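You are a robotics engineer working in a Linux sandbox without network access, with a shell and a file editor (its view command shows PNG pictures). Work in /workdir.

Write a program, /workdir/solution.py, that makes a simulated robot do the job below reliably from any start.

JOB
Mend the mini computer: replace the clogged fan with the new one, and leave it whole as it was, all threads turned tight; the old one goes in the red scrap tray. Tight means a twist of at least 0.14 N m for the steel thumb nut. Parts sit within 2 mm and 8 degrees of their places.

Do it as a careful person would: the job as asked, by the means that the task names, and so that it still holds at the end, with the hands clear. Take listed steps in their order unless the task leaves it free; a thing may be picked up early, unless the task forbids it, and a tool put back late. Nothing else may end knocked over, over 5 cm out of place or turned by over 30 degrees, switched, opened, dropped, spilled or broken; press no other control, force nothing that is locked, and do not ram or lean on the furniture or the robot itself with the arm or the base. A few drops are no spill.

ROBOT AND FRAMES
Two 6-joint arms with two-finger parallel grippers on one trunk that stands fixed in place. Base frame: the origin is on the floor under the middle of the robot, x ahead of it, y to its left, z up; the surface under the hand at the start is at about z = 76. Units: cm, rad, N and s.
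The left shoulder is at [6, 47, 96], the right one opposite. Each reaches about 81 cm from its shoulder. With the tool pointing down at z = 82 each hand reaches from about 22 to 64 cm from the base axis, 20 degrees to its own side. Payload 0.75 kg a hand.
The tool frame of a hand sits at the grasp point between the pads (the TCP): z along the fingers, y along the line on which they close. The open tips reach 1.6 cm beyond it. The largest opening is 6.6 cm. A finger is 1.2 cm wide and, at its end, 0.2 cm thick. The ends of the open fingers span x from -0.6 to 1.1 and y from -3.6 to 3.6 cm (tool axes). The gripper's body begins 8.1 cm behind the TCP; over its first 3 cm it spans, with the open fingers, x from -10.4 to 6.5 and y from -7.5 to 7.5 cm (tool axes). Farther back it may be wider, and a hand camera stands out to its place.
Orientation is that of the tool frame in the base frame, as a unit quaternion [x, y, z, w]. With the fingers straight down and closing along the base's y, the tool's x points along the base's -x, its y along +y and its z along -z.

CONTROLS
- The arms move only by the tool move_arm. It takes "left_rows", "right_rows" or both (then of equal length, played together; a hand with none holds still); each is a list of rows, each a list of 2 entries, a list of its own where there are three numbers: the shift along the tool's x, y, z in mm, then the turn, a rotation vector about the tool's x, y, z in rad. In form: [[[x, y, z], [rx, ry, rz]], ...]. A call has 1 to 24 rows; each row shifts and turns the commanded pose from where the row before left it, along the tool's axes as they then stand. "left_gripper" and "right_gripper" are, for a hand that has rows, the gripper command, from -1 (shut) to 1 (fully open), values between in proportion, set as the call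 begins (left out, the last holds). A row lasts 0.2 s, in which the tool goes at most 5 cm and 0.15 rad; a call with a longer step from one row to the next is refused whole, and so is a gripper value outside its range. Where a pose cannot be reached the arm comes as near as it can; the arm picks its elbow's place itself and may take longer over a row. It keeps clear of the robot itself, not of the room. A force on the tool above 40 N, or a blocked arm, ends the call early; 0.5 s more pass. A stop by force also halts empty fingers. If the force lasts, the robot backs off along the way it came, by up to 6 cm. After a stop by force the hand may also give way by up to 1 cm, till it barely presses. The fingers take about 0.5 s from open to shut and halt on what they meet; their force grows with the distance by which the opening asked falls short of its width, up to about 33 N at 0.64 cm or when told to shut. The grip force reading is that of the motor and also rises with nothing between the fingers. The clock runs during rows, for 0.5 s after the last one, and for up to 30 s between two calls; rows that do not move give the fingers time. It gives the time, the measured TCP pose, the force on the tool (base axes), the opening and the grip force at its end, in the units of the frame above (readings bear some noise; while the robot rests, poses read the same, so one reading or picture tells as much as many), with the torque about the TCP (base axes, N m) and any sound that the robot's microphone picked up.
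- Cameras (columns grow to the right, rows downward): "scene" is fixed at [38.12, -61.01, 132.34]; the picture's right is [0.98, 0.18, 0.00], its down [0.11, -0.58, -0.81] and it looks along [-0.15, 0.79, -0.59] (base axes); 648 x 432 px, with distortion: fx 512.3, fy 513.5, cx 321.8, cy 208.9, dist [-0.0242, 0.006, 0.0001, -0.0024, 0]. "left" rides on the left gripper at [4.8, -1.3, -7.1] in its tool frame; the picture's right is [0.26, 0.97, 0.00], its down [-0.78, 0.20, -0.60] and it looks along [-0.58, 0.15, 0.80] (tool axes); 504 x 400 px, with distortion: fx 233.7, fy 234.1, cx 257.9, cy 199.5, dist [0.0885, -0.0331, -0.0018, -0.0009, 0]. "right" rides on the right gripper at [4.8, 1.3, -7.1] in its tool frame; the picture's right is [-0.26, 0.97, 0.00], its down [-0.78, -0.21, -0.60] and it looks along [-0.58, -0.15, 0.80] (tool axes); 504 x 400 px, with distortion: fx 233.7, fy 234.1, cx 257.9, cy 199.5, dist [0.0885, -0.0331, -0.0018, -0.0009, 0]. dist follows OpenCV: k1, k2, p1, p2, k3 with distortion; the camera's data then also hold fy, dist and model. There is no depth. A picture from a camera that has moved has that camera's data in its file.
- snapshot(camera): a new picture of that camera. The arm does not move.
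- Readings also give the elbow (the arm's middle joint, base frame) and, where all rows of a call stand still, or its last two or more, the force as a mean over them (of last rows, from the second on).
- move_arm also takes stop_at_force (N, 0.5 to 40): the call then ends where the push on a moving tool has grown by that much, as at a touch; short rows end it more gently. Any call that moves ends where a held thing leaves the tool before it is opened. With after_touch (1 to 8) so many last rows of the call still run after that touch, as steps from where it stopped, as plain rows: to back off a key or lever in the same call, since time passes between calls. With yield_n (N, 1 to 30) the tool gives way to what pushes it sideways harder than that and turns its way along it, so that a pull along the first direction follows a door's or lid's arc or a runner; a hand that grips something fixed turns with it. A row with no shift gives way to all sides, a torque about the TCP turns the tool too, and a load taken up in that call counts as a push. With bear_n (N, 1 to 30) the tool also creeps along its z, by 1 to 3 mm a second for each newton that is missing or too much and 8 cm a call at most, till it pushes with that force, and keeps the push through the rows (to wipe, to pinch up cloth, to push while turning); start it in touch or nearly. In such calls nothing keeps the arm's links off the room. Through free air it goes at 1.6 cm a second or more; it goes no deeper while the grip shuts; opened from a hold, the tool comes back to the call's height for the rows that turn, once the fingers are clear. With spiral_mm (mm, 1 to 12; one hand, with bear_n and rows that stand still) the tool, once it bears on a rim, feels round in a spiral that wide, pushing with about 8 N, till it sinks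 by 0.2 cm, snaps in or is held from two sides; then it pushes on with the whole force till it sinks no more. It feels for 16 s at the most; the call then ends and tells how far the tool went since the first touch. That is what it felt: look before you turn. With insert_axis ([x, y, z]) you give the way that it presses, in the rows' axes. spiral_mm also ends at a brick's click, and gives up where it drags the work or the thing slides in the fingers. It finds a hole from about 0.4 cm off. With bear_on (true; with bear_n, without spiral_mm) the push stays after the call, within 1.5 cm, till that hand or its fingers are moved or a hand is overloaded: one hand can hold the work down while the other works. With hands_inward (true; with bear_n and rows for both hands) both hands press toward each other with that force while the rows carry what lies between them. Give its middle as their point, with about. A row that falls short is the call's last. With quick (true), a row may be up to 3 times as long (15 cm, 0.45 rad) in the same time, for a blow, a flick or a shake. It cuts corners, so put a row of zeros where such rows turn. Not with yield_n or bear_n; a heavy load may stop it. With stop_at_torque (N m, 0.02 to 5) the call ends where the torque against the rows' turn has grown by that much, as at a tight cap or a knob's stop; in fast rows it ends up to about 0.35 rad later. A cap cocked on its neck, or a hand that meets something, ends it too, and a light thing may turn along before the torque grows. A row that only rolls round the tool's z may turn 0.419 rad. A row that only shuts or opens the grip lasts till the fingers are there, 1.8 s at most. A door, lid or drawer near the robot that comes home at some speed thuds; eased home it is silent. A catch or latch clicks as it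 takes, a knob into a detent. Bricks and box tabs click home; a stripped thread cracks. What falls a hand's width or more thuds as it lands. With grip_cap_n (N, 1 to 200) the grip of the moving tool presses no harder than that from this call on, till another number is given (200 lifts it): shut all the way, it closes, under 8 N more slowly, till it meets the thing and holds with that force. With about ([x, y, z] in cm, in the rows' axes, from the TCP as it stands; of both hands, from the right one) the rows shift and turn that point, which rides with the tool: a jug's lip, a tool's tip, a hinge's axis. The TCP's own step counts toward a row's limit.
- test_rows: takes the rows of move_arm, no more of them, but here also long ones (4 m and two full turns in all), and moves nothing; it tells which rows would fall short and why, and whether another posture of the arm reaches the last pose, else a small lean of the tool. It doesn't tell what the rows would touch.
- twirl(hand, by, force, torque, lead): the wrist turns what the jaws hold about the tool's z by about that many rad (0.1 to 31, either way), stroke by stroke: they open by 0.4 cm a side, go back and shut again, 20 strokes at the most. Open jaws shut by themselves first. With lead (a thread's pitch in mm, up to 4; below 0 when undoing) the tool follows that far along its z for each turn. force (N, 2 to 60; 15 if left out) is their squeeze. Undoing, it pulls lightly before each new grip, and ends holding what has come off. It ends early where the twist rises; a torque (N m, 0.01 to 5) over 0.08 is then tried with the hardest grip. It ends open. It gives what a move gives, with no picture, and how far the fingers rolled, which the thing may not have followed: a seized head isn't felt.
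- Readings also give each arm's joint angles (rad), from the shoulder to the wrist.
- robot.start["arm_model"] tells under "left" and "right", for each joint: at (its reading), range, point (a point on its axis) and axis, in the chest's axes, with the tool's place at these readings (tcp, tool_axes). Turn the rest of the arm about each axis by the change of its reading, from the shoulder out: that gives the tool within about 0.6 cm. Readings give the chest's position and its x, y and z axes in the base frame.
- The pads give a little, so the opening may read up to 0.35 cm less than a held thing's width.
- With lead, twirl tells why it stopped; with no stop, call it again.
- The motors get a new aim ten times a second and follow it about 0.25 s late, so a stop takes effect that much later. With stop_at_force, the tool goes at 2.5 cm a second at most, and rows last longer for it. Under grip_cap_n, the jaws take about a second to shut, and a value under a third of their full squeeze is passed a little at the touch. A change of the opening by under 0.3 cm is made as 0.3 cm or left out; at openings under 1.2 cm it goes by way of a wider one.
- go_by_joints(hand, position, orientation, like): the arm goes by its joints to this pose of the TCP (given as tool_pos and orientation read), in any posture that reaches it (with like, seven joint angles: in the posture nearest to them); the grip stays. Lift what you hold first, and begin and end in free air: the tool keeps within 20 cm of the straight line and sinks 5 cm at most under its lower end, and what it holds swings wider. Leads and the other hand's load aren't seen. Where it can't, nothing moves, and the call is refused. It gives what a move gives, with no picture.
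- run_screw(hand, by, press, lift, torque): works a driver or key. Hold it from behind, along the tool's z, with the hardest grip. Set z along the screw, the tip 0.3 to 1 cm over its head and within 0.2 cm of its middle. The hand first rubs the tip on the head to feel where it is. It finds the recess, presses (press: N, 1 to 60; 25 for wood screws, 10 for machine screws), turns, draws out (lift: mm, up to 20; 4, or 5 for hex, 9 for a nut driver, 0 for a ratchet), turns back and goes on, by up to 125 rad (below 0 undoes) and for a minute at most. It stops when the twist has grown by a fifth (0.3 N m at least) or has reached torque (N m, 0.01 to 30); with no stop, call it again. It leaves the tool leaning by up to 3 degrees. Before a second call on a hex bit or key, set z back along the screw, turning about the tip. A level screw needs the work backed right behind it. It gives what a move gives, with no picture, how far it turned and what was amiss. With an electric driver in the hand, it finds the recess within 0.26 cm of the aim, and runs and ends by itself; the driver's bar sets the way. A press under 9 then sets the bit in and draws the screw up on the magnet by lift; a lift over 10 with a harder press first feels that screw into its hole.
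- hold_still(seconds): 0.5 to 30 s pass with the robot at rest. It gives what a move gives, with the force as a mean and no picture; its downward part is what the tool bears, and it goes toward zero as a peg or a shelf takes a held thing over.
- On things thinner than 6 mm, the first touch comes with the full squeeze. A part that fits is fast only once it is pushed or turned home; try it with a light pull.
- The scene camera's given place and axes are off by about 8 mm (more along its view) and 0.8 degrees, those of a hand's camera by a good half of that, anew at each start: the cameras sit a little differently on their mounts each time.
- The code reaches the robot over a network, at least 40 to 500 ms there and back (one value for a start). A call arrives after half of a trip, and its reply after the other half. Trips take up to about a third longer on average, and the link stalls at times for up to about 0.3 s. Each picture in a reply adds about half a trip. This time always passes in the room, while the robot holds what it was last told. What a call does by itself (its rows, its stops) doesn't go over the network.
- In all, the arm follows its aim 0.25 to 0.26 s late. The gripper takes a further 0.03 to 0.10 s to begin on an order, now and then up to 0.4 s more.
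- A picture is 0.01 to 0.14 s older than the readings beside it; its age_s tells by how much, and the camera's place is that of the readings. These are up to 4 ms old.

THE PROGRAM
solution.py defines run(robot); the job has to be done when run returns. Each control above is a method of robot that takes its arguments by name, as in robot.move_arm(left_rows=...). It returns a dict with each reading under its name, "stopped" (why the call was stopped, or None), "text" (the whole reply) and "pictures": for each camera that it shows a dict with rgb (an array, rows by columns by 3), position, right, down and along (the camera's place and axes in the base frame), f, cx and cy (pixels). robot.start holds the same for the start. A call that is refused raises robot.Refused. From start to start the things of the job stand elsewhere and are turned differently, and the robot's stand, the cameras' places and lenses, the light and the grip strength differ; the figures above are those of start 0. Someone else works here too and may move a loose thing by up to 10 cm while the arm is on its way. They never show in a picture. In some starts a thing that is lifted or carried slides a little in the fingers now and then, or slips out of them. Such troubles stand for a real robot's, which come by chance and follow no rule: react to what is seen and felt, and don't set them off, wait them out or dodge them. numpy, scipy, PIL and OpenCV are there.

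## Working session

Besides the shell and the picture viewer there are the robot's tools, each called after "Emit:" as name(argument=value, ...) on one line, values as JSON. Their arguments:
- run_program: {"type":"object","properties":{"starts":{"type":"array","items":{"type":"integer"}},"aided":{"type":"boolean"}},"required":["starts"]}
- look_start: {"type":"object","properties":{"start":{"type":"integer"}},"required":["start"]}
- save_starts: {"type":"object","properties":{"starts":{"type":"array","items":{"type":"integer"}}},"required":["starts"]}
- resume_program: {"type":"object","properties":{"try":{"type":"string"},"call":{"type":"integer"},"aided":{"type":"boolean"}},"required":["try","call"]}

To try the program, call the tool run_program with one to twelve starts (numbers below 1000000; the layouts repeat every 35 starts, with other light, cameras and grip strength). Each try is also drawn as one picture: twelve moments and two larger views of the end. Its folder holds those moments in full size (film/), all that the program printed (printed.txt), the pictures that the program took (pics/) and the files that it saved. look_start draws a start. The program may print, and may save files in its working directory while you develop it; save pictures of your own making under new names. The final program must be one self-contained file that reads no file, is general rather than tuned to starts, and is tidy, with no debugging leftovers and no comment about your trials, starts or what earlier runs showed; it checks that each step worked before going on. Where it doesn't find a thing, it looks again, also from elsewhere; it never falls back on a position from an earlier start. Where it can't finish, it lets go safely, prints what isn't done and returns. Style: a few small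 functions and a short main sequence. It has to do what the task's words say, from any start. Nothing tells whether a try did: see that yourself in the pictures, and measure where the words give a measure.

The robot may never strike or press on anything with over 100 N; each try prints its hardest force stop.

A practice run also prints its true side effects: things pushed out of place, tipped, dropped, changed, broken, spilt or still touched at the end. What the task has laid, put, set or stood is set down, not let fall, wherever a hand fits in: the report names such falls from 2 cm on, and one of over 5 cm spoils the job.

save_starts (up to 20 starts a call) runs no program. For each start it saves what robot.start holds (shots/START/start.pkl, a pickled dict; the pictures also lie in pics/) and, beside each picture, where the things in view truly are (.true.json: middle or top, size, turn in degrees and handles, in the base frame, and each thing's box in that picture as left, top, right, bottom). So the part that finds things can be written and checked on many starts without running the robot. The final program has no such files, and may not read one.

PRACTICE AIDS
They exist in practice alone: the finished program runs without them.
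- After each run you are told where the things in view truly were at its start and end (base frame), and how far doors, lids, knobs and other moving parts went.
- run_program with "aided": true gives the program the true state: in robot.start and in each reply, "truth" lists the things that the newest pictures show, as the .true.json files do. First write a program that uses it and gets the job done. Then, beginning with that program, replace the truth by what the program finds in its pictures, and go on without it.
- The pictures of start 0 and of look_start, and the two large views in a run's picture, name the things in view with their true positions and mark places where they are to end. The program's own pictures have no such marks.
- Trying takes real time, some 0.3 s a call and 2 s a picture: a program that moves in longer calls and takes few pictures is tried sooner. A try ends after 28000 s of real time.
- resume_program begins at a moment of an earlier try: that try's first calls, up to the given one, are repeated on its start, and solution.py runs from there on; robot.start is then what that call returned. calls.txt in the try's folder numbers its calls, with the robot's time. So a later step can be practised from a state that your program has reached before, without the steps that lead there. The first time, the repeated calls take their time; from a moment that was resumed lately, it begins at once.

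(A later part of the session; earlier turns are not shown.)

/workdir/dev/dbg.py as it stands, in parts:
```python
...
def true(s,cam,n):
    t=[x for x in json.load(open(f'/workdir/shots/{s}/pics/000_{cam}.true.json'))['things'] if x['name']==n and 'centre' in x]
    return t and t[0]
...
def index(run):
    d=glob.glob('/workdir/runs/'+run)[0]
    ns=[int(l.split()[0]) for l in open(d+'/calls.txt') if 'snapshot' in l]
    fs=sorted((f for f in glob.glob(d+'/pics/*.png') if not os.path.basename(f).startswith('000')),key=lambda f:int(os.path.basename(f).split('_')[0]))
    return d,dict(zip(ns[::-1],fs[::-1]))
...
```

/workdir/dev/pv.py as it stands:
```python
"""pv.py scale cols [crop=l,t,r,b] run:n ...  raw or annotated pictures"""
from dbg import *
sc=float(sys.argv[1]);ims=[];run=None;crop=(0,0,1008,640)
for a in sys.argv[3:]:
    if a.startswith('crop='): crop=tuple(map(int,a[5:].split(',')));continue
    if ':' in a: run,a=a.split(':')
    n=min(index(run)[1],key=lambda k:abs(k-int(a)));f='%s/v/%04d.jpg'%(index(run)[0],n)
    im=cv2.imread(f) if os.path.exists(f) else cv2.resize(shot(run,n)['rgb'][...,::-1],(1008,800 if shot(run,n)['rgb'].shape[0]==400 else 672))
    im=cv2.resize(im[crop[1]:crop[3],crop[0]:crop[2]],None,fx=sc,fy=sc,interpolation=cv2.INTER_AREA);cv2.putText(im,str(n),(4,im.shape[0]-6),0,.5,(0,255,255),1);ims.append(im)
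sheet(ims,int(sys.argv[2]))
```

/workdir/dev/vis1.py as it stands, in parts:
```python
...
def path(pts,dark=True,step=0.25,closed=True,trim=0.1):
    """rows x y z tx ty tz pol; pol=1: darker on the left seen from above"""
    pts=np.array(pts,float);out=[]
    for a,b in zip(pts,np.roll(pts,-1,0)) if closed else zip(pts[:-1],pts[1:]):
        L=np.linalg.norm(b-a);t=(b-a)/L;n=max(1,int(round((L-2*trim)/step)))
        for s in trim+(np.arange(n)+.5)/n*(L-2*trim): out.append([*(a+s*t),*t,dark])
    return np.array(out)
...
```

```bash
cd /workdir; ls shots | wc -l; ls shots | sort -n | tr '\n' ' '; ls shots/0 shots/0/pics; cat dev/wrap.py; cat dev/dry.py; cat dev/sol_wrap.py; cat dev/exp.py; cat dev/res.sh; cat dev/src/c_picture.py
```

```text
35
0 1 2 3 4 5 6 7 8 9 10 11 12 13 14 15 16 17 18 19 20 21 22 23 24 25 26 27 28 29 30 31 32 33 34 shots/0:
pics
start.pkl

shots/0/pics:
000_left.json
000_left.png
000_left.true.json
000_right.json
000_right.png
000_right.true.json
000_scene.json
000_scene.png
000_scene.true.json
"""Dev harness: logging, truth errors, checkpoints."""
import sys,pickle,os,time,functools,traceback
sys.path.insert(0,'/workdir/dev')
import sol
from sol import *
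from dbg import draw
G=dict(n=0,t=0,truth=[],depth=0,looks=[],reply=None)
LOG=None
def log(*a):
    print('%4d %6.1f '%(G['n'],G['t'])+'  '*G['depth']+' '.join(str(np.round(x,2)) if isinstance(x,(np.ndarray,float)) else str(x) for x in a),file=LOG,flush=True)
class Proxy:
    def __init__(s,r): s.r=r;s.start=r.start;s.Refused=r.Refused
    def __getattr__(s,name):
        f=getattr(s.r,name)
        def g(**k):
            G['n']+=1
            try: r=f(**k)
            except s.Refused as e: log('REFUSED',name,e);raise
            if name=='hold_still': log('hold',k)
            G['t']=r.get('t',G['t']) or G['t']
            if 'truth' in r and name=='snapshot': G['truth']=r['truth']
            if name!='snapshot': G['reply']=r
            h=[l for l in r['text'].split('\n') if 'heard' in l]
            if h or r['stopped']: log('!!',name,h,r['stopped'],[k for k in r if 'heard' in k or 'sound' in k])
            return r
        return g
NAMES={'case':'mini computer case','lid':'vented lid','nut':'steel thumb nut','old fan':'clogged fan','new fan':'new fan','tray':'red scrap tray'}
def tr(thing,pose):
    t=[x for x in G['truth'] if x['name']==NAMES[thing.name] and 'centre' in x]
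    if not t: return None
    t=min(t,key=lambda x:norm(np.array(x['centre'][:2])-pose[:2,3]))
    return t
def err(thing,pose):
    t=tr(thing,pose)
    if not t: return ''
    d=pose[:3,3]-[*t['centre'][:2],t['foot_top_z'][0]]
    return 'err %s %.1f tilt %s'%(np.round(d,2),np.degrees(wrap(place_of(pose)[2]-np.radians(t['yaw']),thing.period or 1e-9)),t['tilt'])
last={}
def keep(cls,name):
    f=getattr(cls,name)
    def g(*a,**k):
        last[name]=r=f(*a,**k);return r
    setattr(cls,name,g)
def save_pic(p,M,T,text):
    os.makedirs('v',exist_ok=True)
    cv2.imwrite('v/%04d.jpg'%G['n'],draw(p,M,T,2,text='%d %s'%(G['n'],text)),[1,85])
    G['looks'].append((G['n'],text,{k:v for k,v in p.shot.items() if k!='rgb'},p.camera,T,G['truth']))
def score_of(p,M,T):
    px,n,way,w,seen=p.find_edges(M,T,1.5)
    return w@np.exp(-.5*(way/.7)**2)/max(seen.sum(),.4*p.faces(M,inv(T)[:3,3]).sum()+1),seen.sum()
def nm(x):
    return x.side if isinstance(x,Hand) else x.name if isinstance(x,Thing) else x if isinstance(x,(int,float,str)) else np.round(x[:3,3],2) if isinstance(x,np.ndarray) and x.shape==(4,4) else np.round(x,2) if isinstance(x,np.ndarray) and x.size<4 else ''
def trace(owner,name,after=None):
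    f=getattr(owner,name)
    @functools.wraps(f)
    def g(*a,**k):
        if not after: log(name,*[nm(x) for x in a])
        G['depth']+=1
        try: r=f(*a,**k)
        finally: G['depth']-=1
        if after: after(r,*a,**k)
        return r
    setattr(owner,name,g)
def after_look(r,hand,thing,*a,**k):
    p=last['view'];T=inv(hand.pose@hand.mount)@thing.pose;s,n=score_of(p,thing.edges,T)
    log('look',hand.side,thing.name,bool(r),'s %.2f n %d'%(s,n),thing.place,thing.lie if thing.fallen else '',err(thing,thing.pose),'tool',(inv(thing.pose)@hand.pose)[:3,3])
    save_pic(p,thing.edges,T,'%s %.2f'%(thing.name,s))
def after_load(r,hand,*a,**k):
    p=last['view'];T=inv(hand.mount)@hand.in_hand;s,n=score_of(p,hand.load.edges,T)
    log('load',hand.side,hand.load.name,'s %.2f n %d'%(s,n),hand.in_hand[:3,3],'at',r[:3,3],'tilt %.1f'%np.degrees(np.arccos(min(1,r[2,2]))),err(hand.load,r))
    save_pic(p,hand.load.edges,T,'held %s %.2f'%(hand.load.name,s))
def force(h): r=G['reply'];return r[h.side+'_ft_force'][2]
def install():
    keep(Hand,'view')
    def record(name):
        f=getattr(Hand,name)
        def g(h,*a,**k):
            import copy
            r,h.robot=h.robot,None;h.partner.robot=None;st=copy.deepcopy((h,a));h.robot=h.partner.robot=r
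            out=f(h,*a,**k);st[0].angles=h.angles.copy();G.setdefault('calls',[]).append((G['n'],name,*st));return out
        setattr(Hand,name,g)
    record('look');record('check_load');record('left_behind')
    trace(Hand,'left_behind',lambda r,*a:log('left_behind',r,a[-1]))
    trace(Hand,'look',after_look);trace(Hand,'check_load',after_load)
    trace(Hand,'calibrate',lambda r,h:log('calibrate',h.side,h.mount_score,h.mount[:3,3]))
    trace(Arm,'press',lambda r,h,f:log('press',h.side,f,'F',force(h),'z %.2f'%h.pose[2,3]))
    trace(Arm,'grip',lambda r,h,f:log('grip',h.side,f,h.opening))
    trace(Arm,'roll',lambda r,h,f,*a,**k:log('roll',h.side,float(f),r,'tw %.3f'%G['reply'][h.side+'_wrist_torque'][2],'F',force(h),'q6 %.2f'%h.angles[5],'z %.2f'%h.pose[2,3]))
    for owner,names in ((Bench,'rest find approach take set_down park pass_on release spot'),(sol,'come_to_nut turn_nut lift_from_case shift_case bring_case_near take_upright right_nut drag_free lift_free check_lid recover find_nut let_go tidy_up plan_pull pull_old_fan put_on_nut')):
        for n in names.split():
            if hasattr(owner,n): trace(owner,n)
    trace(sol,'examine_nut',lambda r,b,h,n:log('examine','%.2f'%r[0],'tip %.2f'%r[1],r[2],float(r[3]),err(n,on_table(r[2],r[3])),G.pop('post','')))
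    fp=sol.fit_posture
    def fp2(p,n,tip,yaw):
        r=fp(p,n,tip,yaw);d=G.setdefault('pd',{});d.setdefault((tip,yaw),[]).append(r[0])
        if len(d)==38 and len(d[tip,yaw])==3: G['post']=np.array([max(np.mean(v) for k,v in d.items() if k[0]==t) for t in (0,.8,PI/2,PI)]);del G['pd']
        return r
    sol.fit_posture=fp2
    go,send=Arm.go,Arm.send
    def go2(h,goal,step=2.5,touching=False):
        rec=dict(side=h.side,n=G['n'],start=h.angles.copy(),was=h.wanted.copy(),aim0=h.aim.copy(),slack=h.slack.copy(),touching=touching,load=h.load and h.load.name,step=step)
        try: go(h,goal,step,touching)
        finally: rec.update(end=h.angles.copy(),wanted=h.wanted.copy(),aims=last.get('aims'),J=h.chain(h.angles)[1]);G.setdefault('gos',[]).append(rec)
    rows=Arm.rows
    def rows2(h,aims): last['aims']=np.array(aims);return rows(h,aims)
    Arm.go,Arm.rows=go2,rows2
    f=sol.attempt
    def attempt(bench,step,*a):
        G['step']=G.get('step',-1)+1
        if G['step']<G.get('skip',0): return True
        if G['step']>=G.get('until',99): raise SystemExit
        robot=bench.robot;bench.robot=None
        for h in bench.hands:h.robot=None
        os.makedirs('ck',exist_ok=True);pickle.dump((bench,G['n']),open('ck/%d.pkl'%G['step'],'wb'))
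        bench.robot=robot
        for h in bench.hands:h.robot=robot
        log('=== STEP',G['step'],step.__name__);G.setdefault('marks',[]).append('%d:%d'%(G['step'],G['n']))
        return f(bench,step,*a)
    sol.attempt=attempt
    def pr(*a):
        print(G['n'],*a);log('PRINT',*a);e=sys.exc_info()[1]
        if e is not None and not isinstance(e,Trouble): print('CRASH',traceback.format_exc(limit=-3));log(traceback.format_exc())
    sol.print=pr
def main(robot,resume=None,until=99,fix=None):
    global LOG
    LOG=open('log.txt','w');install();robot=Proxy(robot);G['until']=until;t0=time.process_time()
    if resume:
        bench,G['n']=pickle.load(open('/workdir/runs/%s/ck/%d.pkl'%resume,'rb'));G['skip']=resume[1]
        bench.robot=robot
        for h in bench.hands:h.robot=robot
        if fix: fix(bench)
        sol.Bench.__new__=lambda cls,*a:bench;sol.Bench.__init__=lambda *a:None
    try: sol.run(robot)
    except SystemExit: pass
    except Exception: traceback.print_exc(limit=-4,file=sys.stdout);log(traceback.format_exc())
    finally:
        pickle.dump(G['looks'],open('looks.pkl','wb'));pickle.dump(G.get('gos'),open('gos.pkl','wb'));pickle.dump(G.get('calls'),open('calls.pkl','wb'))
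        print('calls',G['n'],'t',G['t'],'cpu %.0f'%(time.process_time()-t0),' '.join(G.get('marks',[])))
def renew(bench):
    """Give a bench of an older checkpoint the present models."""
    new=object.__new__(sol.Bench);BENCH_INIT(new,bench.robot)
    edges={len(getattr(sol,k)):getattr(sol,k) for k in 'SHUT_CASE WALLS CLOGGED_CASE EMPTY_CASE CASE_ENDS'.split()}
    for k in 'case lid old_fan new_fan tray'.split():
        a,b=getattr(bench,k),getattr(new,k);b.place,b.lie,b.fallen=a.place,a.lie,a.fallen
        if k=='case': b.edges=edges[len(a.edges)]
        setattr(bench,k,b)
    for a,b in zip(bench.nuts,new.nuts): b.place,b.lie,b.fallen,b.undone=a.place,a.lie,a.fallen,(bench.undone[a] if hasattr(bench,'undone') else a.undone)
    bench.nuts=new.nuts
    if not hasattr(bench,'stand'): bench.stand=bench.case.place
BENCH_INIT=sol.Bench.__init__
"""Kinematic dry run of the planner on a layout: perfect arms, perfect sight."""
import sys,traceback
from dbg import *
import sol
def build(s,seed=0,verbose=False):
    rng=np.random.default_rng(s+100*seed)
    def t(n):
        for cam in ('scene','left','right'):
            x=true(s,cam,n)
            if x: return np.r_[x['centre'][:2],np.radians(x['yaw'])]
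    D=on_table(t('empty white reel'))@inv(on_table((53.5,-9.5,np.radians(-70))))
    clutter=[]
    for n,pl,size in (('reel',(53.5,-9.5,0),(5,5,2.4)),('mug',(63,-17,0),(7.8,7.8,9.5)),('handle',(60.3,-21.7,1.05),(4,1.5,8)),('scale',(71,3,0),(22,17,2.1)),('iron',(66.1,34.4,0),(6,18,4.9)),('holder',(59.5,46.5,0),(6,8,1.7)),('stain',(58,18,0),(4,5,0)),('bottle',(77,-18,0),(7,7,21))):
        c=Thing(n,None,size,PI);c.place=place_of(D@on_table(pl));clutter.append(c)
    class R:
        start=start(s)
        class Refused(Exception):pass
    b=Bench(R());b.truth=dict(case=t('mini computer case'),tray=t('red scrap tray'));b.truth['new fan']=t('new fan');b.notes=[];b.hits={};b.clutter=clutter
    loc=apply(inv(D),b.top.cells);bare=(loc[...,0]>30.5)&(loc[...,1]>-24.5)
    for c in clutter: bare&=b.top.distance(c)>.5
    b.top.bare=bare
    def send(h,rows,aim,**o):
        k=o.get(h.side+'_gripper')
        if k is not None: h.opening=(k+1)*3.3 if k>-1 else b.want
        a0=h.angles.copy();h.aim=aim.copy();h.angles=h.wanted.copy();h.heard+='snap';b.calls=getattr(b,'calls',0)+1
        return bool(o.get('stop_at_torque')) and rows[0][1][2]>0 and b.nut.undone<5.7
    def route(h,goal,step=2.5):
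        r=Arm.route(h,goal,step)
        for q in r:
            P=h.forward(q);m,rad=h.spheres(P,h.opening)
            pts=apply(P@h.in_hand,h.load.corners()) if h.load else m[:0]
            for c in clutter+b.others():
                if c.size[2]==0: continue
                d=(c.distance(m)-rad)[0 if c in clutter else 4:].min()
                if len(pts) and c in clutter: d=min(d,c.distance(pts).min()-.01)
                if d<0: b.hits[b.step,h.side,c.name]=min(round(d,1),b.hits.get((b.step,h.side,c.name),0))
            o=h.partner;m2,r2=o.spheres(o.pose,o.opening);d=(norm(m[:,None]-m2,axis=2)-rad[:,None]-r2).min()
            if d<-.5: b.hits[b.step,'hands']=min(round(d,1),b.hits.get((b.step,'hands'),0))
            if norm(apply(P,[0,0,-20])[:2])<21: b.hits[b.step,'trunk']=1
        return r
    for h in b.hands:
        h.send=functools.partial(send,h);h.route=functools.partial(route,h);h.mount_score=1;h.push=0;h.view=lambda *a,**k:None
        h.look=lambda *a,**k:True;h.left_behind=lambda *a:True
        def load(h=h): return h.pose@h.in_hand
        h.check_load=load
    b.top.survey=lambda *a:None;b.scene=lambda:[b.rest(h) for h in b.hands] and None
    def spot(thing): thing.lay(b.truth[thing.name]);return True
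    b.spot=spot;b.want=1.93
    f=b.close_on
    def close_on(h,th,pose):
        b.want=th.size[1]-.12;f(h,th,pose);b.want=1.93
    b.close_on=close_on
    g=b.set_down
    def set_down(h,place,*a):
        n=h.load.name;g(h,place,*a);b.notes.append('%s:%s(%d,%d)'%(h.side[0],n,*place[:2]))
        if n=='lid' and all(x.place is not None for x in b.nuts): b.notes.append('GAP%.0f'%min(norm(np.linspace(b.case.place[:2],place[:2],9)-x.place[:2],axis=1).min() for x in b.nuts))
    b.set_down=set_down
    rg=sol.regrip
    def wander(end,sign):
        a=sign*rng.uniform(0,.4);P=b.case.pose@frame([-end*2,0,0])@frame(rng.normal(0,.3,3)*[1,1,0],[0,0,a])@frame([end*2,0,0]);b.case.place=np.r_[place_of(P)[:2],b.case.place[2]+a]
    b.wander=wander
    return b
def dry(s,seed=0):
    b=build(s,seed)
    orig=sol.attempt
    def attempt(bench,step,*a):
        b.step=step.__name__;b.nut=a and a[0];r=orig(bench,step,*a)
        if b.step=='take_off_nut': b.wander(np.sign(a[0].seat[0]),1)
        if b.step=='screw_on_nut': b.wander(np.sign(a[0].seat[0]),-1)
        return r
    sol.attempt=attempt;B=sol.Bench;sol.Bench=lambda r:b;sol.print=lambda *a:b.notes.append('!'+' '.join(a)[:70])
    pp=sol.plan_pull
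    def plan(bench):
        r=pp(bench);b.notes.append('pull%.1f/%.1f'%(r[0][2,0],r[1][2,0]));return r
    sol.plan_pull=plan
    try: sol.run(b.robot)
    except Exception as e: b.notes.append('CRASH '+b.step+' '+repr(e)+str(traceback.extract_tb(e.__traceback__)[-1].lineno))
    sol.attempt=orig;sol.Bench=B;sol.plan_pull=pp
    return '%d %s %s %s'%(s,b.worker and b.worker.side[0],' '.join(b.notes),b.hits or '')
if __name__=='__main__':
    from multiprocessing import Pool
    seed=int(sys.argv[1]);ss=[int(x) for x in sys.argv[3:]] or range(35)
    with Pool(2) as p:
        for r in p.starmap(dry,[(s,seed) for s in ss]):
            if sys.argv[2]=='all' or '!' in r or '{' in r or 'CRASH' in r: print(r.replace('np.float64',''))
import sys
sys.path.insert(0,'/workdir/dev')
import wrap
def run(robot):
    wrap.main(robot)
import wrap as W,sol,pickle,glob
from sol import *
from wrap import G,log
def which(robot,runs,step):
    """The checkpoint whose arm state is that of robot.start."""
    def d(r):
        b,_=pickle.load(open('/workdir/runs/%s/ck/%d.pkl'%(r,step),'rb'))
        return sum(norm(h.angles-np.array(robot.start[h.side+'_joint angles'])[JOINTS]) for h in b.hands)
    return min(runs,key=d)
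def marks(run):
    return {int(a):int(b) for a,b in (x.split(':') for x in open('/workdir/runs/%s/printed.txt'%run).read().split('cpu')[-1].split()[1:])}
def drop(bench,thing,height,tilt,at=(42,15)):
    """Let a thing fall from a tilted hand."""
    hand=bench.worker;take_upright(bench,thing)
    places,costs=bench.free_places(thing,lambda p:norm(p[:,:2]-[at[0],hand.sign*at[1]],axis=1))
    place=bench.best_place(hand,thing,inv(hand.in_hand),places,costs)[1]
    pose=on_table(place,height)@inv(hand.in_hand);bench.travel(hand,pose)
    for t in (tilt,-tilt,tilt/2):
        if hand.reaches(pose@frame(turn=[0,t,0])): hand.go(pose@frame(turn=[0,t,0]));break
    hand.grip(6.6);hand.view();log('DROPPED',W.tr(thing,on_table(place)))
    thing.lay(place,fallen=True);hand.load=None
def drops(plan):
    todo=list(plan)
    def dropping(bench,*_):
        if not G.get('renewed'): W.renew(bench);G['renewed']=1
        while todo:
            i,*a=todo.pop(0);drop(bench,bench.nuts[i],*a);let_go(bench);sol.tidy_up(bench)
            bench.worker.view();print('after',W.tr(bench.nuts[i],bench.nuts[i].pose))
        raise SystemExit
    return dropping
def tips(plan):
    """Tip a nut on purpose (1: onto its side, 2: upside down), then recover."""
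    todo=list(plan)
    def tipping(bench):
        if not G.get('renewed'): W.renew(bench);G['renewed']=1
        while todo:
            i,times=todo.pop(0);nut=bench.nuts[i]
            nut.tip=PI;nut.fallen=True;print(sol.right_nut(bench,nut))
            if times==2:
                hand=bench.nearest_hand(nut);hand.grip(6.6);sol.find_nut(bench,hand,nut);nut.place[2]+=PI;nut.tip=PI/2;sol.right_nut(bench,nut)
            bench.worker.view();print('TIPPED',times,W.tr(nut,nut.pose));log('TIPPED',W.tr(nut,nut.pose))
            nut.tip=0;nut.fallen=True;sol.tidy_up(bench)
            bench.worker.view();print('after',W.tr(nut,nut.pose))
        raise SystemExit
    return tipping
def rel(bench,nut):
    c=W.tr(bench.case,bench.case.pose);n=W.tr(nut,bench.case.pose@frame(nut.seat))
    return np.nan if not(c and n) else (n['yaw']-c['yaw']+180)%360-180
def probe(bench):
    """Loosen each nut and tighten it slowly: the twist against the true angle."""
    hand=bench.worker;out=[]
    for nut in bench.nuts:
        come_to_nut(bench,nut);hand.view();y0=rel(bench,nut)
        turn_nut(bench,nut,.9,15,.5,.1);regrip(bench,nut,-1.4);hand.press(16);rows=[]
        for i in range(14):
            hand.roll(-.09,.1);tw=G['reply'][hand.side+'_wrist_torque'][2];hand.view();rows.append(((rel(bench,nut)-y0+180)%360-180,tw))
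            if i>3 and tw-np.median([r[1] for r in rows[:3]])<-.22: break
        log('PROBE',' '.join('%.0f:%.2f'%r for r in rows));hand.grip(3.6);hand.settle(raised(hand.pose,4),.5,1)
def limited(n):
    """End the try after so many calls."""
    g=W.Proxy.__getattr__
    def h(s,name):
        if G['n']>n: raise SystemExit
        return g(s,name)
    W.Proxy.__getattr__=h
# res.sh RUN STEP [UNTIL]
cat > /workdir/solution.py <<EOT
import sys
sys.path.insert(0,'/workdir/dev')
import wrap
def run(robot):
    wrap.main(robot,resume=('$1',$2),until=${3:-99},fix=wrap.renew)
EOT
tail -1 /workdir/runs/$1/printed.txt
# ---------------------------------------------------------------- pictures

class Picture:
    """A picture, scaled so that the wooden top reads about (1, 1, 1), and the matching of edge models in it."""

    def __init__(self, shot):
        self.shot = shot
        rgb = cv2.GaussianBlur(shot["rgb"].astype(np.float32), (0, 0), .7)
        red, green, blue = rgb.reshape(-1, 3).T
        wood = (red > 1.1 * blue) & (red < 1.4 * green) & (green > .97 * blue) & (green > 50)
        self.image = rgb / (np.median(rgb.reshape(-1, 3)[wood], 0) if wood.sum() > 500 else np.float32([170, 150, 130]))
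        self.hidden = np.pad(np.zeros(np.subtract(rgb.shape[:2], 6), np.uint8), 3, constant_values=1)
        self.camera = from_axes(shot["position"], shot["right"], shot["down"], shot["along"])

    def project(self, points):
        """Pixels of points that are given in the camera's frame."""
        k1, k2, p1, p2, k3 = map(float, self.shot["dist"])
        depth = np.maximum(points[..., 2], .5)
        x, y = np.clip(points[..., 0] / depth, -1.6, 1.6), np.clip(points[..., 1] / depth, -1.6, 1.6)
        r = x * x + y * y
        gain = 1 + r * (k1 + r * (k2 + r * k3)) + 2 * (p1 * y + p2 * x)
        return np.stack([self.shot["f"] * (x * gain + p2 * r) + self.shot["cx"],
                         self.shot["fy"] * (y * gain + p1 * r) + self.shot["cy"]], -1)

    @staticmethod
    def read(image, pixels):
        return cv2.remap(image, pixels.astype(np.float32), None, cv2.INTER_LINEAR, borderMode=cv2.BORDER_REPLICATE)

    def cover(self, pixels):
        """Leave out the hull of these pixels."""
        hull = cv2.convexHull(np.round(pixels).astype(np.int32))
        cv2.fillConvexPoly(self.hidden, hull, 1)
        cv2.polylines(self.hidden, [hull], True, 1, 8)

    def hide(self, pose, corners):
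        points = apply(inv(self.camera) @ pose, corners)
        if points[:, 2].min() > 2:
            self.cover(self.project(points))

    def plain(self):
        """Where bare wood shows. Faint edges and tints, as shadows and grain make them, count only if they join strong ones."""
        level = self.image.mean(2)
        red, _, blue = (cv2.blur(self.image, (3, 3)).transpose(2, 0, 1) - level) / (level + .1) * (self.shot["rgb"][..., 0] < 245)
        step = cv2.morphologyEx(np.log(level + .4), cv2.MORPH_GRADIENT, np.ones((3, 3)))
        odd = np.max([step / .1, blue / .11, red / .3, 4 - level / .07], 0) * (1 - self.hidden)
        parts = cv2.connectedComponents(np.uint8(odd > 1))[1]
        return np.uint8(~np.isin(parts, parts[odd > 2]))

    def off_colour(self, thing, pose):
        """How much the colours tell against a thing at a pose (camera frame): its skin must not be green like the
        circuit board, and of the fans only the clean one has a hub far brighter than its blades."""
        if thing.skin is None:
            return 0
        skin, hub = (self.read(self.image, self.project(apply(pose, points))[None])[0] for points in (thing.skin, HUB))
        wrong_fan = thing.clean is not None and thing.clean != (np.median(hub.mean(1)) > 4.5 * np.median(skin.mean(1)))
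        return np.mean(skin @ [-1.25, 2, -1.25] > .02) + .45 * wrong_fan

    @staticmethod
    def response(edges, change):
        """How well colour changes (..., edge, rgb) agree with the contrast expected at the edges."""
        weights = edges[:, 6:10].astype(np.float32)
        return np.einsum("...ec,ec->...e", change, weights[:, :3]) + weights[:, 3] * np.abs(change @ np.full(3, 1 / 3, np.float32))

    @staticmethod
    def faces(edges, eyes):
        """Which edges show to cameras at these points of the model's frame."""
        return eyes @ edges[:, 10:].T >= (edges[:, :3] * edges[:, 10:]).sum(1)

    def contrast(self, edges, places, height, width):
        """For many places at once: how well the colours to both sides of the model's edges suit it."""
        view = inv(self.camera)
        cos, sin, zero = np.cos(places[:, 2]), np.sin(places[:, 2]), 0 * places[:, 2]
        turns = view[:3, :3] @ np.array([[cos, -sin, zero], [sin, cos, zero], [zero, zero, zero + 1]]).transpose(2, 0, 1)
        origins = apply(view, np.c_[places[:, :2], zero + TABLE + height])
        outward = width * np.cross(edges[:, 3:6], [0, 0, 1])
        inner, outer = (self.project(np.float32(points) @ np.float32(turns).transpose(0, 2, 1) + np.float32(origins[:, None]))
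                        for points in (edges[:, :3] - outward, edges[:, :3] + outward))
        facing = self.faces(edges, -np.einsum("nij,ni->nj", turns, origins))
        seen = facing & (self.read(self.hidden, inner) + self.read(self.hidden, outer) == 0)
        response = self.response(edges, self.read(self.image, inner) - self.read(self.image, outer))
        return (seen * response / (np.abs(response) + .12)).sum(1) / np.maximum(seen.sum(1), .6 * facing.sum(1) + 1)

    def scan(self, edges, height, middle, span, keep=4):
        """The likeliest distinct places within span (x, y, yaw) of middle, searched from coarse to fine."""
        radius = norm(edges[:, :2], axis=1).max()
        unit = np.array([1, 1, 1 / radius])
        width = min(.6, radius / 4)
        places = middle + np.array(list(itertools.product(*[width * u * np.arange(-(s // (width * u)), s // (width * u) + 1)
                                                            for s, u in zip(span, unit)])))
        for level in range(3):
            some = edges[::max(1, len(edges) // (50 << level))]
            scores = np.concatenate([self.contrast(some, part, height, width) for part in np.array_split(places, len(places) // 4000 + 1)])
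            places, width = places[np.argsort(-scores)], width / 2
            if level < 2:
                around = np.array(list(itertools.product(*[(-1, 0, 1) if s else (0,) for s in span]))) * width * unit
                places = np.unique((places[:150, None] + around).reshape(-1, 3).round(4), axis=0)
        best = []
        while len(places) and len(best) < keep:
            best.append(places[0])
            places = places[norm((places - places[0]) / unit, axis=1) > .45]
        return best

    def find_edges(self, edges, pose, reach):
        """For each edge of a model at a pose (camera frame): its pixel, its normal, the way to the nearest
        suitable edge in the picture, the weight of that find, and whether the edge is in view."""
        pixels = self.project(apply(pose, edges[:, :3]))
        along = self.project(apply(pose, edges[:, :3] + .01 * edges[:, 3:6])) - pixels
        along /= norm(along, axis=1)[:, None] + 1e-12
        normals = along[:, ::-1] * [-1, 1]
        offsets = np.arange(-reach - 1.5, reach + 1.6, .5)
        profile = sum(self.read(self.image, pixels + k * along + offsets[:, None, None] * normals) for k in (-1, 0, 1)) / 3
        slope = np.maximum(self.response(edges, profile[:-2] - profile[2:]), 0)
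        peaks = (slope[1:-1] >= slope[:-2]) & (slope[1:-1] > slope[2:])
        offsets, each = offsets[2:-2], np.arange(len(edges))
        best = np.argmax(peaks * np.sqrt(slope[1:-1]) * np.exp(-.5 * (offsets / (.7 * reach + .5)) ** 2)[:, None], 0)
        before, top, after = (slope[best + k, each] for k in range(3))
        ways = offsets[best] + .25 * np.clip((before - after) / np.minimum(before - 2 * top + after, -1e-9), -1, 1)
        seen = self.faces(edges, inv(pose)[:3, 3]) & (self.read(self.hidden, pixels[None])[0] == 0)
        return pixels, normals, ways, seen * peaks[best, each] * top ** 2 / (top ** 2 + .02 ** 2), seen

    def fit(self, edges, pose_for, start, reach=5):
        """Fit pose_for(x) to the picture, x being of unit variance beforehand. Gives the score, x and its covariance."""
        x, identity = np.array(start, float), np.eye(len(start))
        for reach in np.geomspace(reach, 1.5, 7):
            pose = pose_for(x)
            pixels, normals, ways, weights, seen = self.find_edges(edges, pose, reach)
            slopes = np.array([((self.project(apply(pose_for(x + 1e-4 * unit), edges[:, :3])) - pixels) * normals).sum(1) * 1e4
                               for unit in identity])
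            change = 0 * x
            for _ in range(4):
                trust = weights / (1 + ((ways - change @ slopes) / (.3 * reach)) ** 2) ** 2 / 1.5 ** 2
                information = (slopes * trust) @ slopes.T + identity
                change = np.linalg.solve(information, slopes @ (trust * ways) - x)
            x += change
        hits = weights @ np.exp(-.5 * ((ways - change @ slopes) / .7) ** 2)
        return hits / max(seen.sum(), .4 * self.faces(edges, inv(pose)[:3, 3]).sum() + 1), x, inv(information)
```

View /workdir/runs/068_start120/film.png

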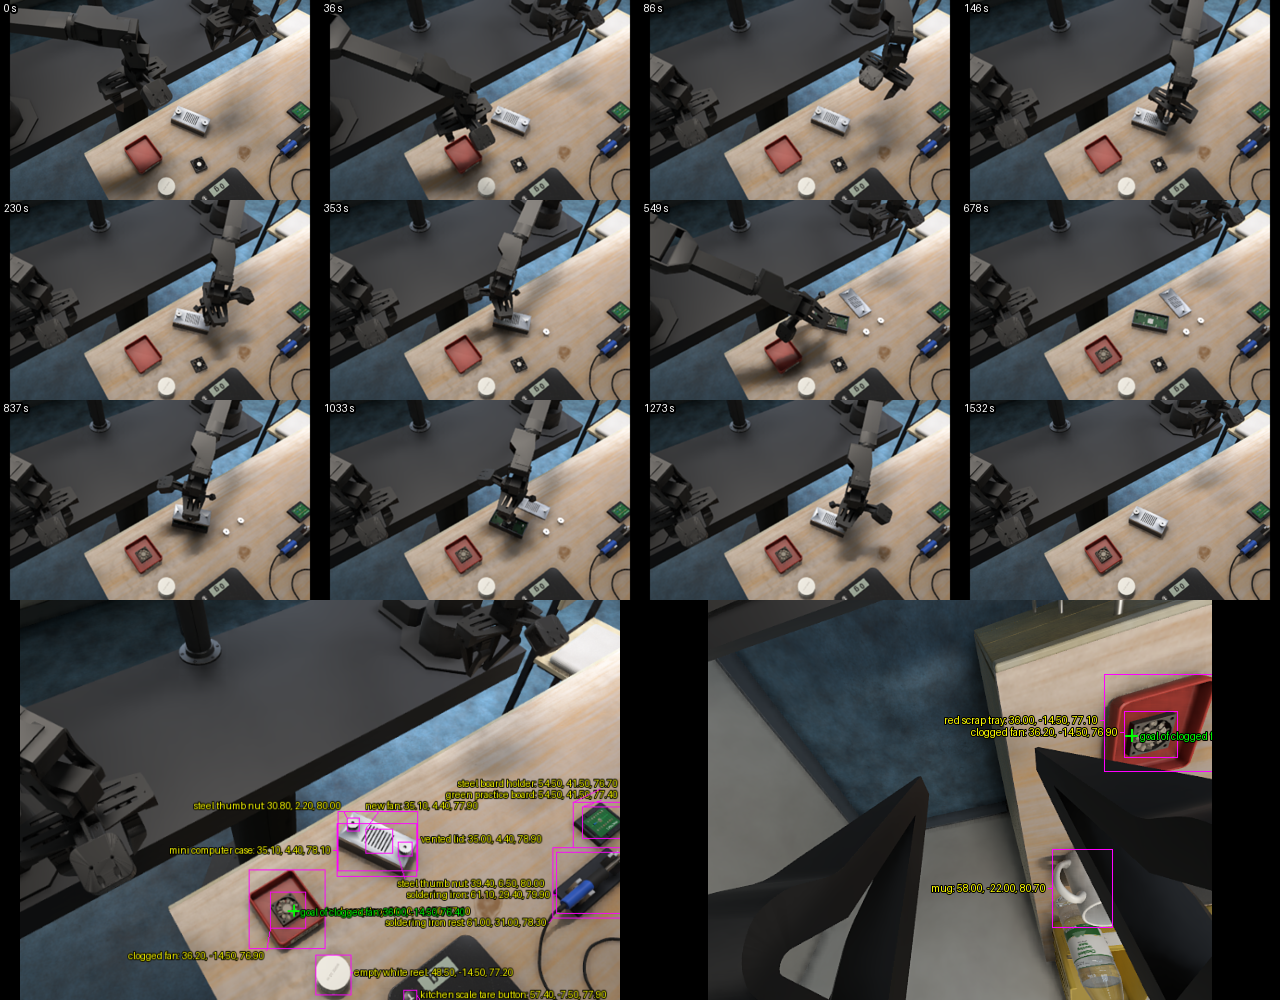

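```bash
cd /workdir/dev; cat dbg.py; python - <<'E'
from dbg import *
def t(s,n):
    for cam in ('scene','left','right'):
        x=true(s,cam,n)
        if x: return np.r_[x['centre'][:2],np.radians(x['yaw'])]
for s in range(35):
    r=t(s,'empty white reel');c=t(s,'mini computer case');e=r[0]-23.5
    print(s,'edge',e,'reel yaw %.0f'%np.degrees(r[2]),'case',c[:2],'%.0f'%np.degrees(c[2]),'stud margin %.1f'%(c[0]-4.8*abs(np.cos(c[2]))-e),'corner %.1f'%(c[0]-6.1*abs(np.cos(c[2]))-2.9*abs(np.sin(c[2]))-e))
E
cd /workdir/runs/068_start120; cat printed.txt; awk '$2>780 && $2<1100' calls.txt | tr '\n' ';' | cut -c1-5000;  ls pics | grep png | tr '\n' ' ' | cut -c 1200-3200
```

```text
import sys,time,json,pickle,os;sys.path.insert(0,'/workdir/dev')
from sol import *
np.set_printoptions(precision=2,suppress=True,linewidth=200)
def draw(p,M=None,T=None,sc=2,gam=.8,crop=None,text=''):
    im=cv2.resize((255*(p.shot['rgb'][...,::-1]/255)**gam).astype(np.uint8),None,fx=sc,fy=sc,interpolation=cv2.INTER_CUBIC)
    if M is not None:
        px,n,way,w,seen=p.find_edges(M,T,1.5)
        for u,a,b,c in zip(px,way,w,seen):
            if c: cv2.circle(im,tuple(np.round((u+.5)*sc-.5).astype(int).tolist()),1,(0,255,0) if b>.4 and abs(a)<.8 else (255,0,255),-1)
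        if crop:
            c=np.round(p.project(T[:3,3])*sc).astype(int);k=int(crop*sc);im=cv2.copyMakeBorder(im,k,k,k,k,0);c=np.clip(c,0,np.array(im.shape[1::-1])-2*k);im=im[c[1]:c[1]+2*k,c[0]:c[0]+2*k].copy()
    cv2.putText(im,text,(4,16),0,.55,(0,255,255),2)
    return im
def sheet(ims,cols):
    ims=list(ims)
    while len(ims)%cols: ims.append(0*ims[0])
    cv2.imwrite('/workdir/dev/o.png',np.vstack([np.hstack(ims[i:i+cols]) for i in range(0,len(ims),cols)]))
def start(s): return pickle.load(open(f'/workdir/shots/{s}/start.pkl','rb'))
def true(s,cam,n):
    t=[x for x in json.load(open(f'/workdir/shots/{s}/pics/000_{cam}.true.json'))['things'] if x['name']==n and 'centre' in x]
    return t and t[0]
SD=np.array([1,1,1.5,.06,.06,.1])
def fit6(p,M,T0,reach=5,SD=SD):
    f=lambda x:T0@frame((SD*x)[:3],(SD*x)[3:]);sc,x,_=p.fit(M,f,np.zeros(6),reach);return sc,f(x)

import glob,functools
@functools.lru_cache(None)
def index(run):
    d=glob.glob('/workdir/runs/'+run)[0]
    ns=[int(l.split()[0]) for l in open(d+'/calls.txt') if 'snapshot' in l]
    fs=sorted((f for f in glob.glob(d+'/pics/*.png') if not os.path.basename(f).startswith('000')),key=lambda f:int(os.path.basename(f).split('_')[0]))
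    return d,dict(zip(ns[::-1],fs[::-1]))
def shot(run,n):
    f=index(run)[1][n];j=json.load(open(f[:-4]+'.json'));j['rgb']=cv2.imread(f)[...,::-1];return j
def looks(run): return pickle.load(open(index(run)[0]+'/looks.pkl','rb'))
def ck(run,k): return pickle.load(open(index(run)[0]+'/ck/%d.pkl'%k,'rb'))[0]
def mapim(b,marks=(),sc=2):
    im=cv2.cvtColor((b.top.bare*160+40).astype(np.uint8),cv2.COLOR_GRAY2BGR)
    for t in b.others(): im[b.top.distance(t)<.1]=(0,140,255)
    for h in b.hands: im[np.abs(norm(b.top.cells[...,:2]-h.shoulder,axis=2)-58)<.15]=(255,0,0)
    for m in marks: im[tuple(((np.array(m[:2])-b.top.CORNER)/.25).astype(int))]=(0,0,255)
    return cv2.resize(im[::-1,::-1],None,fx=sc,fy=sc,interpolation=cv2.INTER_NEAREST)
0 edge 30.0 reel yaw -70 case [44.2 10.8] -102 stud margin 13.2 corner 10.1
1 edge 25.0 reel yaw -70 case [44.2 12.5] -12 stud margin 14.5 corner 12.6
2 edge 30.0 reel yaw -70 case [39.5 15.7] -61 stud margin 7.2 corner 4.0
3 edge 25.0 reel yaw -70 case [42.7  7.8] -86 stud margin 17.4 corner 14.4
4 edge 25.0 reel yaw -70 case [40.5 13.7] -92 stud margin 15.3 corner 12.4
5 edge 25.0 reel yaw -70 case [36.5  3.7] -152 stud margin 7.3 corner 4.8
6 edge 25.0 reel yaw -70 case [46.   2.4] -107 stud margin 19.6 corner 16.4
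7 edge 30.0 reel yaw -70 case [37.9 -5.2] -82 stud margin 7.2 corner 4.2
8 edge 35.0 reel yaw -70 case [43.1  5.6] -116 stud margin 6.0 corner 2.8
9 edge 25.0 reel yaw -70 case [43.4 16.3] -22 stud margin 13.9 corner 11.7
10 edge 30.0 reel yaw -70 case [35.5  6.9] -57 stud margin 2.9 corner -0.3
11 edge 25.0 reel yaw -70 case [40.9  7.1] -105 stud margin 14.7 corner 11.5
12 edge 30.0 reel yaw -70 case [51.3 16.6] -119 stud margin 19.0 corner 15.8
13 edge 30.0 reel yaw -70 case [40. 13.] -133 stud margin 6.7 corner 3.7
14 edge 25.0 reel yaw -70 case [43.2 -1.2] -80 stud margin 17.4 corner 14.3
15 edge 25.0 reel yaw -70 case [35.2  5.2] -151 stud margin 6.0 corner 3.5
16 edge 25.0 reel yaw -70 case [42.5  8.8] -50 stud margin 14.4 corner 11.4
17 edge 25.0 reel yaw -70 case [45.6 13.9] -73 stud margin 19.2 corner 16.0
18 edge 30.0 reel yaw -70 case [44.4 10.7] -96 stud margin 13.9 corner 10.9
19 edge 25.0 reel yaw -70 case [40.1 11.5] -144 stud margin 11.2 corner 8.5
20 edge 25.0 reel yaw -70 case [46.3 12.1] -72 stud margin 19.8 corner 16.7
21 edge 25.0 reel yaw -70 case [34.1  0.9] -78 stud margin 8.1 corner 5.0
22 edge 25.0 reel yaw -70 case [34.2  7.7] -93 stud margin 8.9 corner 6.0
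23 edge 25.0 reel yaw -70 case [34.5 -2.3] -103 stud margin 8.4 corner 5.3
24 edge 25.0 reel yaw -70 case [35.5  5.6] -97 stud margin 9.9 corner 6.9
25 edge 25.0 reel yaw -70 case [43.7  9.7] -57 stud margin 16.1 corner 12.9
26 edge 25.0 reel yaw -70 case [37.8 13.3] -123 stud margin 10.2 corner 7.0
27 edge 30.0 reel yaw -70 case [44.1 12. ] -108 stud margin 12.6 corner 9.5
28 edge 14.700000000000003 reel yaw -115 case [43.7 -5.9] -140 stud margin 25.3 corner 22.5
29 edge 35.0 reel yaw -70 case [43.6  8.3] -80 stud margin 7.8 corner 4.7
30 edge 25.0 reel yaw -70 case [40.2 11.7] -148 stud margin 11.1 corner 8.5
31 edge 30.0 reel yaw -70 case [44.   7.1] -63 stud margin 11.8 corner 8.6
32 edge 25.0 reel yaw -70 case [40.3  7.7] -84 stud margin 14.8 corner 11.8
33 edge 25.0 reel yaw -70 case [43.5 10.8] -55 stud margin 15.7 corner 12.6
34 edge 25.0 reel yaw -70 case [38.9  6.9] -103 stud margin 12.8 corner 9.7
put on lid: stopped in row 5 (left hand): the held thing left the tool; the commanded pose is now the measured one
put on lid: stopped in row 14 (left hand): the force on the tool passed its limit at 40 N (the readings are from after the stop); the commanded pose is now the measured one
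put on lid: the lid lies where no hand gets at it
448 780.5 s move_arm;449 783.6 s move_arm;450 785.3 s move_arm;451 785.5 s snapshot;452 789.1 s move_arm;453 789.3 s snapshot;454 791.2 s move_arm;455 791.4 s snapshot;456 793.7 s move_arm;457 793.9 s snapshot;458 795.7 s move_arm;459 797.6 s move_arm;460 802.5 s move_arm;461 804.0 s move_arm;462 804.2 s snapshot;463 804.8 s snapshot;464 806.5 s move_arm;465 806.6 s snapshot;466 808.8 s move_arm;467 810.5 s move_arm;468 810.7 s snapshot;469 812.5 s move_arm;470 812.8 s snapshot;471 814.6 s move_arm;472 814.8 s snapshot;473 817.2 s move_arm;474 817.5 s snapshot;475 818.7 s move_arm;476 821.2 s move_arm;477 822.9 s move_arm;478 824.7 s move_arm;479 824.9 s snapshot;480 826.5 s move_arm;481 826.7 s snapshot;482 828.6 s move_arm;483 828.8 s snapshot;484 830.9 s move_arm;485 831.0 s snapshot;486 832.9 s move_arm;487 833.1 s snapshot;488 835.0 s move_arm;489 835.2 s snapshot;490 837.3 s move_arm;491 839.2 s move_arm;492 839.4 s snapshot;493 841.5 s move_arm;494 841.7 s snapshot;495 843.7 s move_arm;496 843.9 s snapshot;497 846.6 s move_arm;498 846.8 s snapshot;499 848.0 s move_arm;500 850.5 s move_arm;501 852.2 s move_arm;502 852.5 s snapshot;503 854.1 s move_arm;504 854.3 s snapshot;505 856.1 s move_arm;506 856.4 s snapshot;507 858.5 s move_arm;508 860.4 s move_arm;509 860.6 s snapshot;510 862.4 s move_arm;511 862.6 s snapshot;512 864.9 s move_arm;513 865.1 s snapshot;514 866.3 s move_arm;515 868.2 s move_arm;516 869.9 s move_arm;517 870.1 s snapshot;518 871.8 s move_arm;519 872.0 s snapshot;520 873.8 s move_arm;521 874.0 s snapshot;522 875.9 s move_arm;523 876.1 s snapshot;524 878.0 s move_arm;525 878.2 s snapshot;526 880.1 s move_arm;527 880.3 s snapshot;528 882.8 s move_arm;529 883.9 s move_arm;530 885.0 s move_arm;531 887.5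 s move_arm;532 888.8 s move_arm;533 892.4 s move_arm;534 892.6 s snapshot;535 898.1 s move_arm;536 903.1 s move_arm;537 905.6 s move_arm;538 908.9 s move_arm;539 913.9 s move_arm;540 916.0 s move_arm;541 917.7 s move_arm;542 919.2 s move_arm;543 924.2 s move_arm;544 924.4 s snapshot;545 929.6 s move_arm;546 934.3 s move_arm;547 936.7 s move_arm;548 940.0 s move_arm;549 941.1 s move_arm;550 943.1 s move_arm;551 945.6 s move_arm;552 948.4 s move_arm;553 951.1 s move_arm;554 951.3 s snapshot;555 954.9 s move_arm;556 955.1 s snapshot;557 957.0 s move_arm;558 957.2 s snapshot;559 960.1 s move_arm;560 960.3 s snapshot;561 962.3 s move_arm;562 962.5 s snapshot;563 964.9 s move_arm;564 966.5 s move_arm;565 968.3 s move_arm;566 969.8 s move_arm;567 971.7 s move_arm;568 972.8 s move_arm;569 973.9 s move_arm;570 976.8 s move_arm;571 977.0 s snapshot;572 979.2 s move_arm;573 979.4 s snapshot;574 981.7 s move_arm;575 982.6 s move_arm;576 985.1 s move_arm;577 986.0 s move_arm;578 989.9 s move_arm;579 990.1 s snapshot;580 994.2 s move_arm;581 998.0 s move_arm;582 999.6 s move_arm;583 999.8 s snapshot;584 1003.4 s move_arm;585 1003.5 s snapshot;586 1005.5 s move_arm;587 1005.7 s snapshot;588 1007.8 s move_arm;589 1008.0 s snapshot;590 1009.5 s move_arm;591 1011.0 s move_arm;592 1013.1 s move_arm;593 1014.6 s move_arm;594 1016.7 s move_arm;595 1018.8 s move_arm;596 1019.0 s snapshot;597 1019.4 s snapshot;598 1021.8 s move_arm;599 1023.8 s move_arm;600 1024.9 s move_arm;601 1026.0 s move_arm;602 1028.1 s move_arm;603 1028.3 s snapshot;604 1030.5 s move_arm;605 1033.1 s move_arm;606 1033.3 s snapshot;607 1035.3 s move_arm;608 1037.6 s move_arm;609 1039.2 s move_arm;610 1039.4 s snapshot;611 1043.1 s move_arm;612 1043.3 s snapshot;613 1045.2 s move_arm;614 1045.4 s snapshot;615 1047.3 s move_arm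;616 1047.5 s snapshot;617 1049.6 s move_arm;618 1049.8 s snapshot;619 1051.9 s move_arm;620 1053.8 s move_arm;621 1055.3 s move_arm;622 1059.1 s move_arm;623 1060.6 s move_arm;624 1060.8 s snapshot;625 1061.3 s snapshot;626 1063.0 s move_arm;627 1063.2 s snapshot;628 1065.3 s move_arm;629 1065.5 s snapshot;630 1067.4 s move_arm;631 1067.6 s snapshot;632 1069.4 s move_arm;633 1069.6 s snapshot;634 1071.5 s move_arm;635 1071.7 s snapshot;636 1073.8 s move_arm;637 1075.5 s move_arm;638 1075.7 s snapshot;639 1077.5 s move_arm;640 1077.7 s snapshot;641 1079.8 s move_arm;642 1080.0 s snapshot;643 1082.4 s move_arm;644 1082.6 s snapshot;645 1083.9 s move_arm;646 1085.0 s move_arm;647 1087.1 s move_arm;648 1087.3 s snapshot;649 1089.1 s move_arm;650 1091.6 s move_arm;651 1091.8 s snapshot;652 1094.9 s move_arm;653 1095.1 s snapshot;654 1097.3 s move_arm;655 1097.5 s snapshot;656 1098.9 s move_arm;657 1099.2 s snapshot;
g 403_left.png 412_right.png 414_right.png 416_right.png 420_right.png 422_right.png 423_right.png 429_right.png 437_left.png 440_left.png 442_left.png 444_left.png 446_left.png 450_left.png 451_left.png 458_left.png 461_left.png 463_left.png 465_left.png 470_left.png 472_left.png 473_left.png 475_left.png 478_left.png 480_left.png 482_left.png 484_left.png 486_left.png 497_left.png 501_left.png 503_left.png 505_left.png 508_left.png 513_left.png 514_left.png 516_left.png 519_left.png 521_left.png 523_left.png 525_left.png 530_left.png 532_left.png 534_left.png 536_left.png 538_left.png 540_left.png 544_left.png 546_left.png 548_left.png 550_left.png 554_left.png 556_left.png 558_left.png 561_left.png 563_left.png 565_left.png 569_left.png 571_left.png 573_left.png 575_left.png 577_left.png 579_left.png 587_left.png 597_left.png 608_left.png 610_left.png 612_left.png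 614_left.png 616_left.png 625_left.png 628_left.png 634_left.png 638_left.png 640_left.png 642_left.png 644_left.png 651_left.png 652_left.png 658_left.png 662_left.png 666_left.png 668_left.png 670_left.png 672_left.png 674_left.png 680_left.png 681_left.png 683_left.png 685_left.png 687_left.png 689_left.png 691_left.png 694_left.png 696_left.png 698_left.png 700_left.png 704_left.png 708_left.png 710_left.png 712_left.png 714_left.png 718_left.png 720_left.png 722_left.png 723_left.png 725_left.png 727_left.png 729_left.png 734_left.png 735_left.png 741_left.png 751_left.png 753_left.png 762_left.png 771_left.png 773_left.png 783_left.png 792_left.png 794_left.png 803_left.png 805_left.png 814_left.png 823_left.png 825_left.png 827_left.png 836_left.png 845_left.png 847_left.png 849_left.png 851_left.png 853_left.png 856_left.png 859_left.png 860_left.png 862_left.png 864_left.png 866_left.png 869_left.png 871_left.png 876_left.png 877_left.png 883_left.png 892_left.png 901_left.png 903_left.png 905_left.png 914_left.png 917_left.png 926_left.png 928_left.png 937_left.png 946_left.png 948_left.png 958
```

```bash
cd /workdir/dev; python pv.py .5 3 068_start120:463 465 468 480 493 505 521 534 544; python - <<'E'
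from dbg import *
print({k:os.path.basename(v) for k,v in index('068_start120')[1].items() if 450<k<570})
E
```

```text
{562: '616_left.png', 560: '614_left.png', 558: '612_left.png', 556: '610_left.png', 554: '608_left.png', 544: '597_left.png', 534: '587_left.png', 527: '579_left.png', 525: '577_left.png', 523: '575_left.png', 521: '573_left.png', 519: '571_left.png', 517: '569_left.png', 513: '565_left.png', 511: '563_left.png', 509: '561_left.png', 506: '558_left.png', 504: '556_left.png', 502: '554_left.png', 498: '550_left.png', 496: '548_left.png', 494: '546_left.png', 492: '544_left.png', 489: '540_left.png', 487: '538_left.png', 485: '536_left.png', 483: '534_left.png', 481: '532_left.png', 479: '530_left.png', 474: '525_left.png', 472: '523_left.png', 470: '521_left.png', 468: '519_left.png', 465: '516_left.png', 463: '514_left.png', 462: '513_left.png', 457: '508_left.png', 455: '505_left.png', 453: '503_left.png', 451: '501_left.png'}
```

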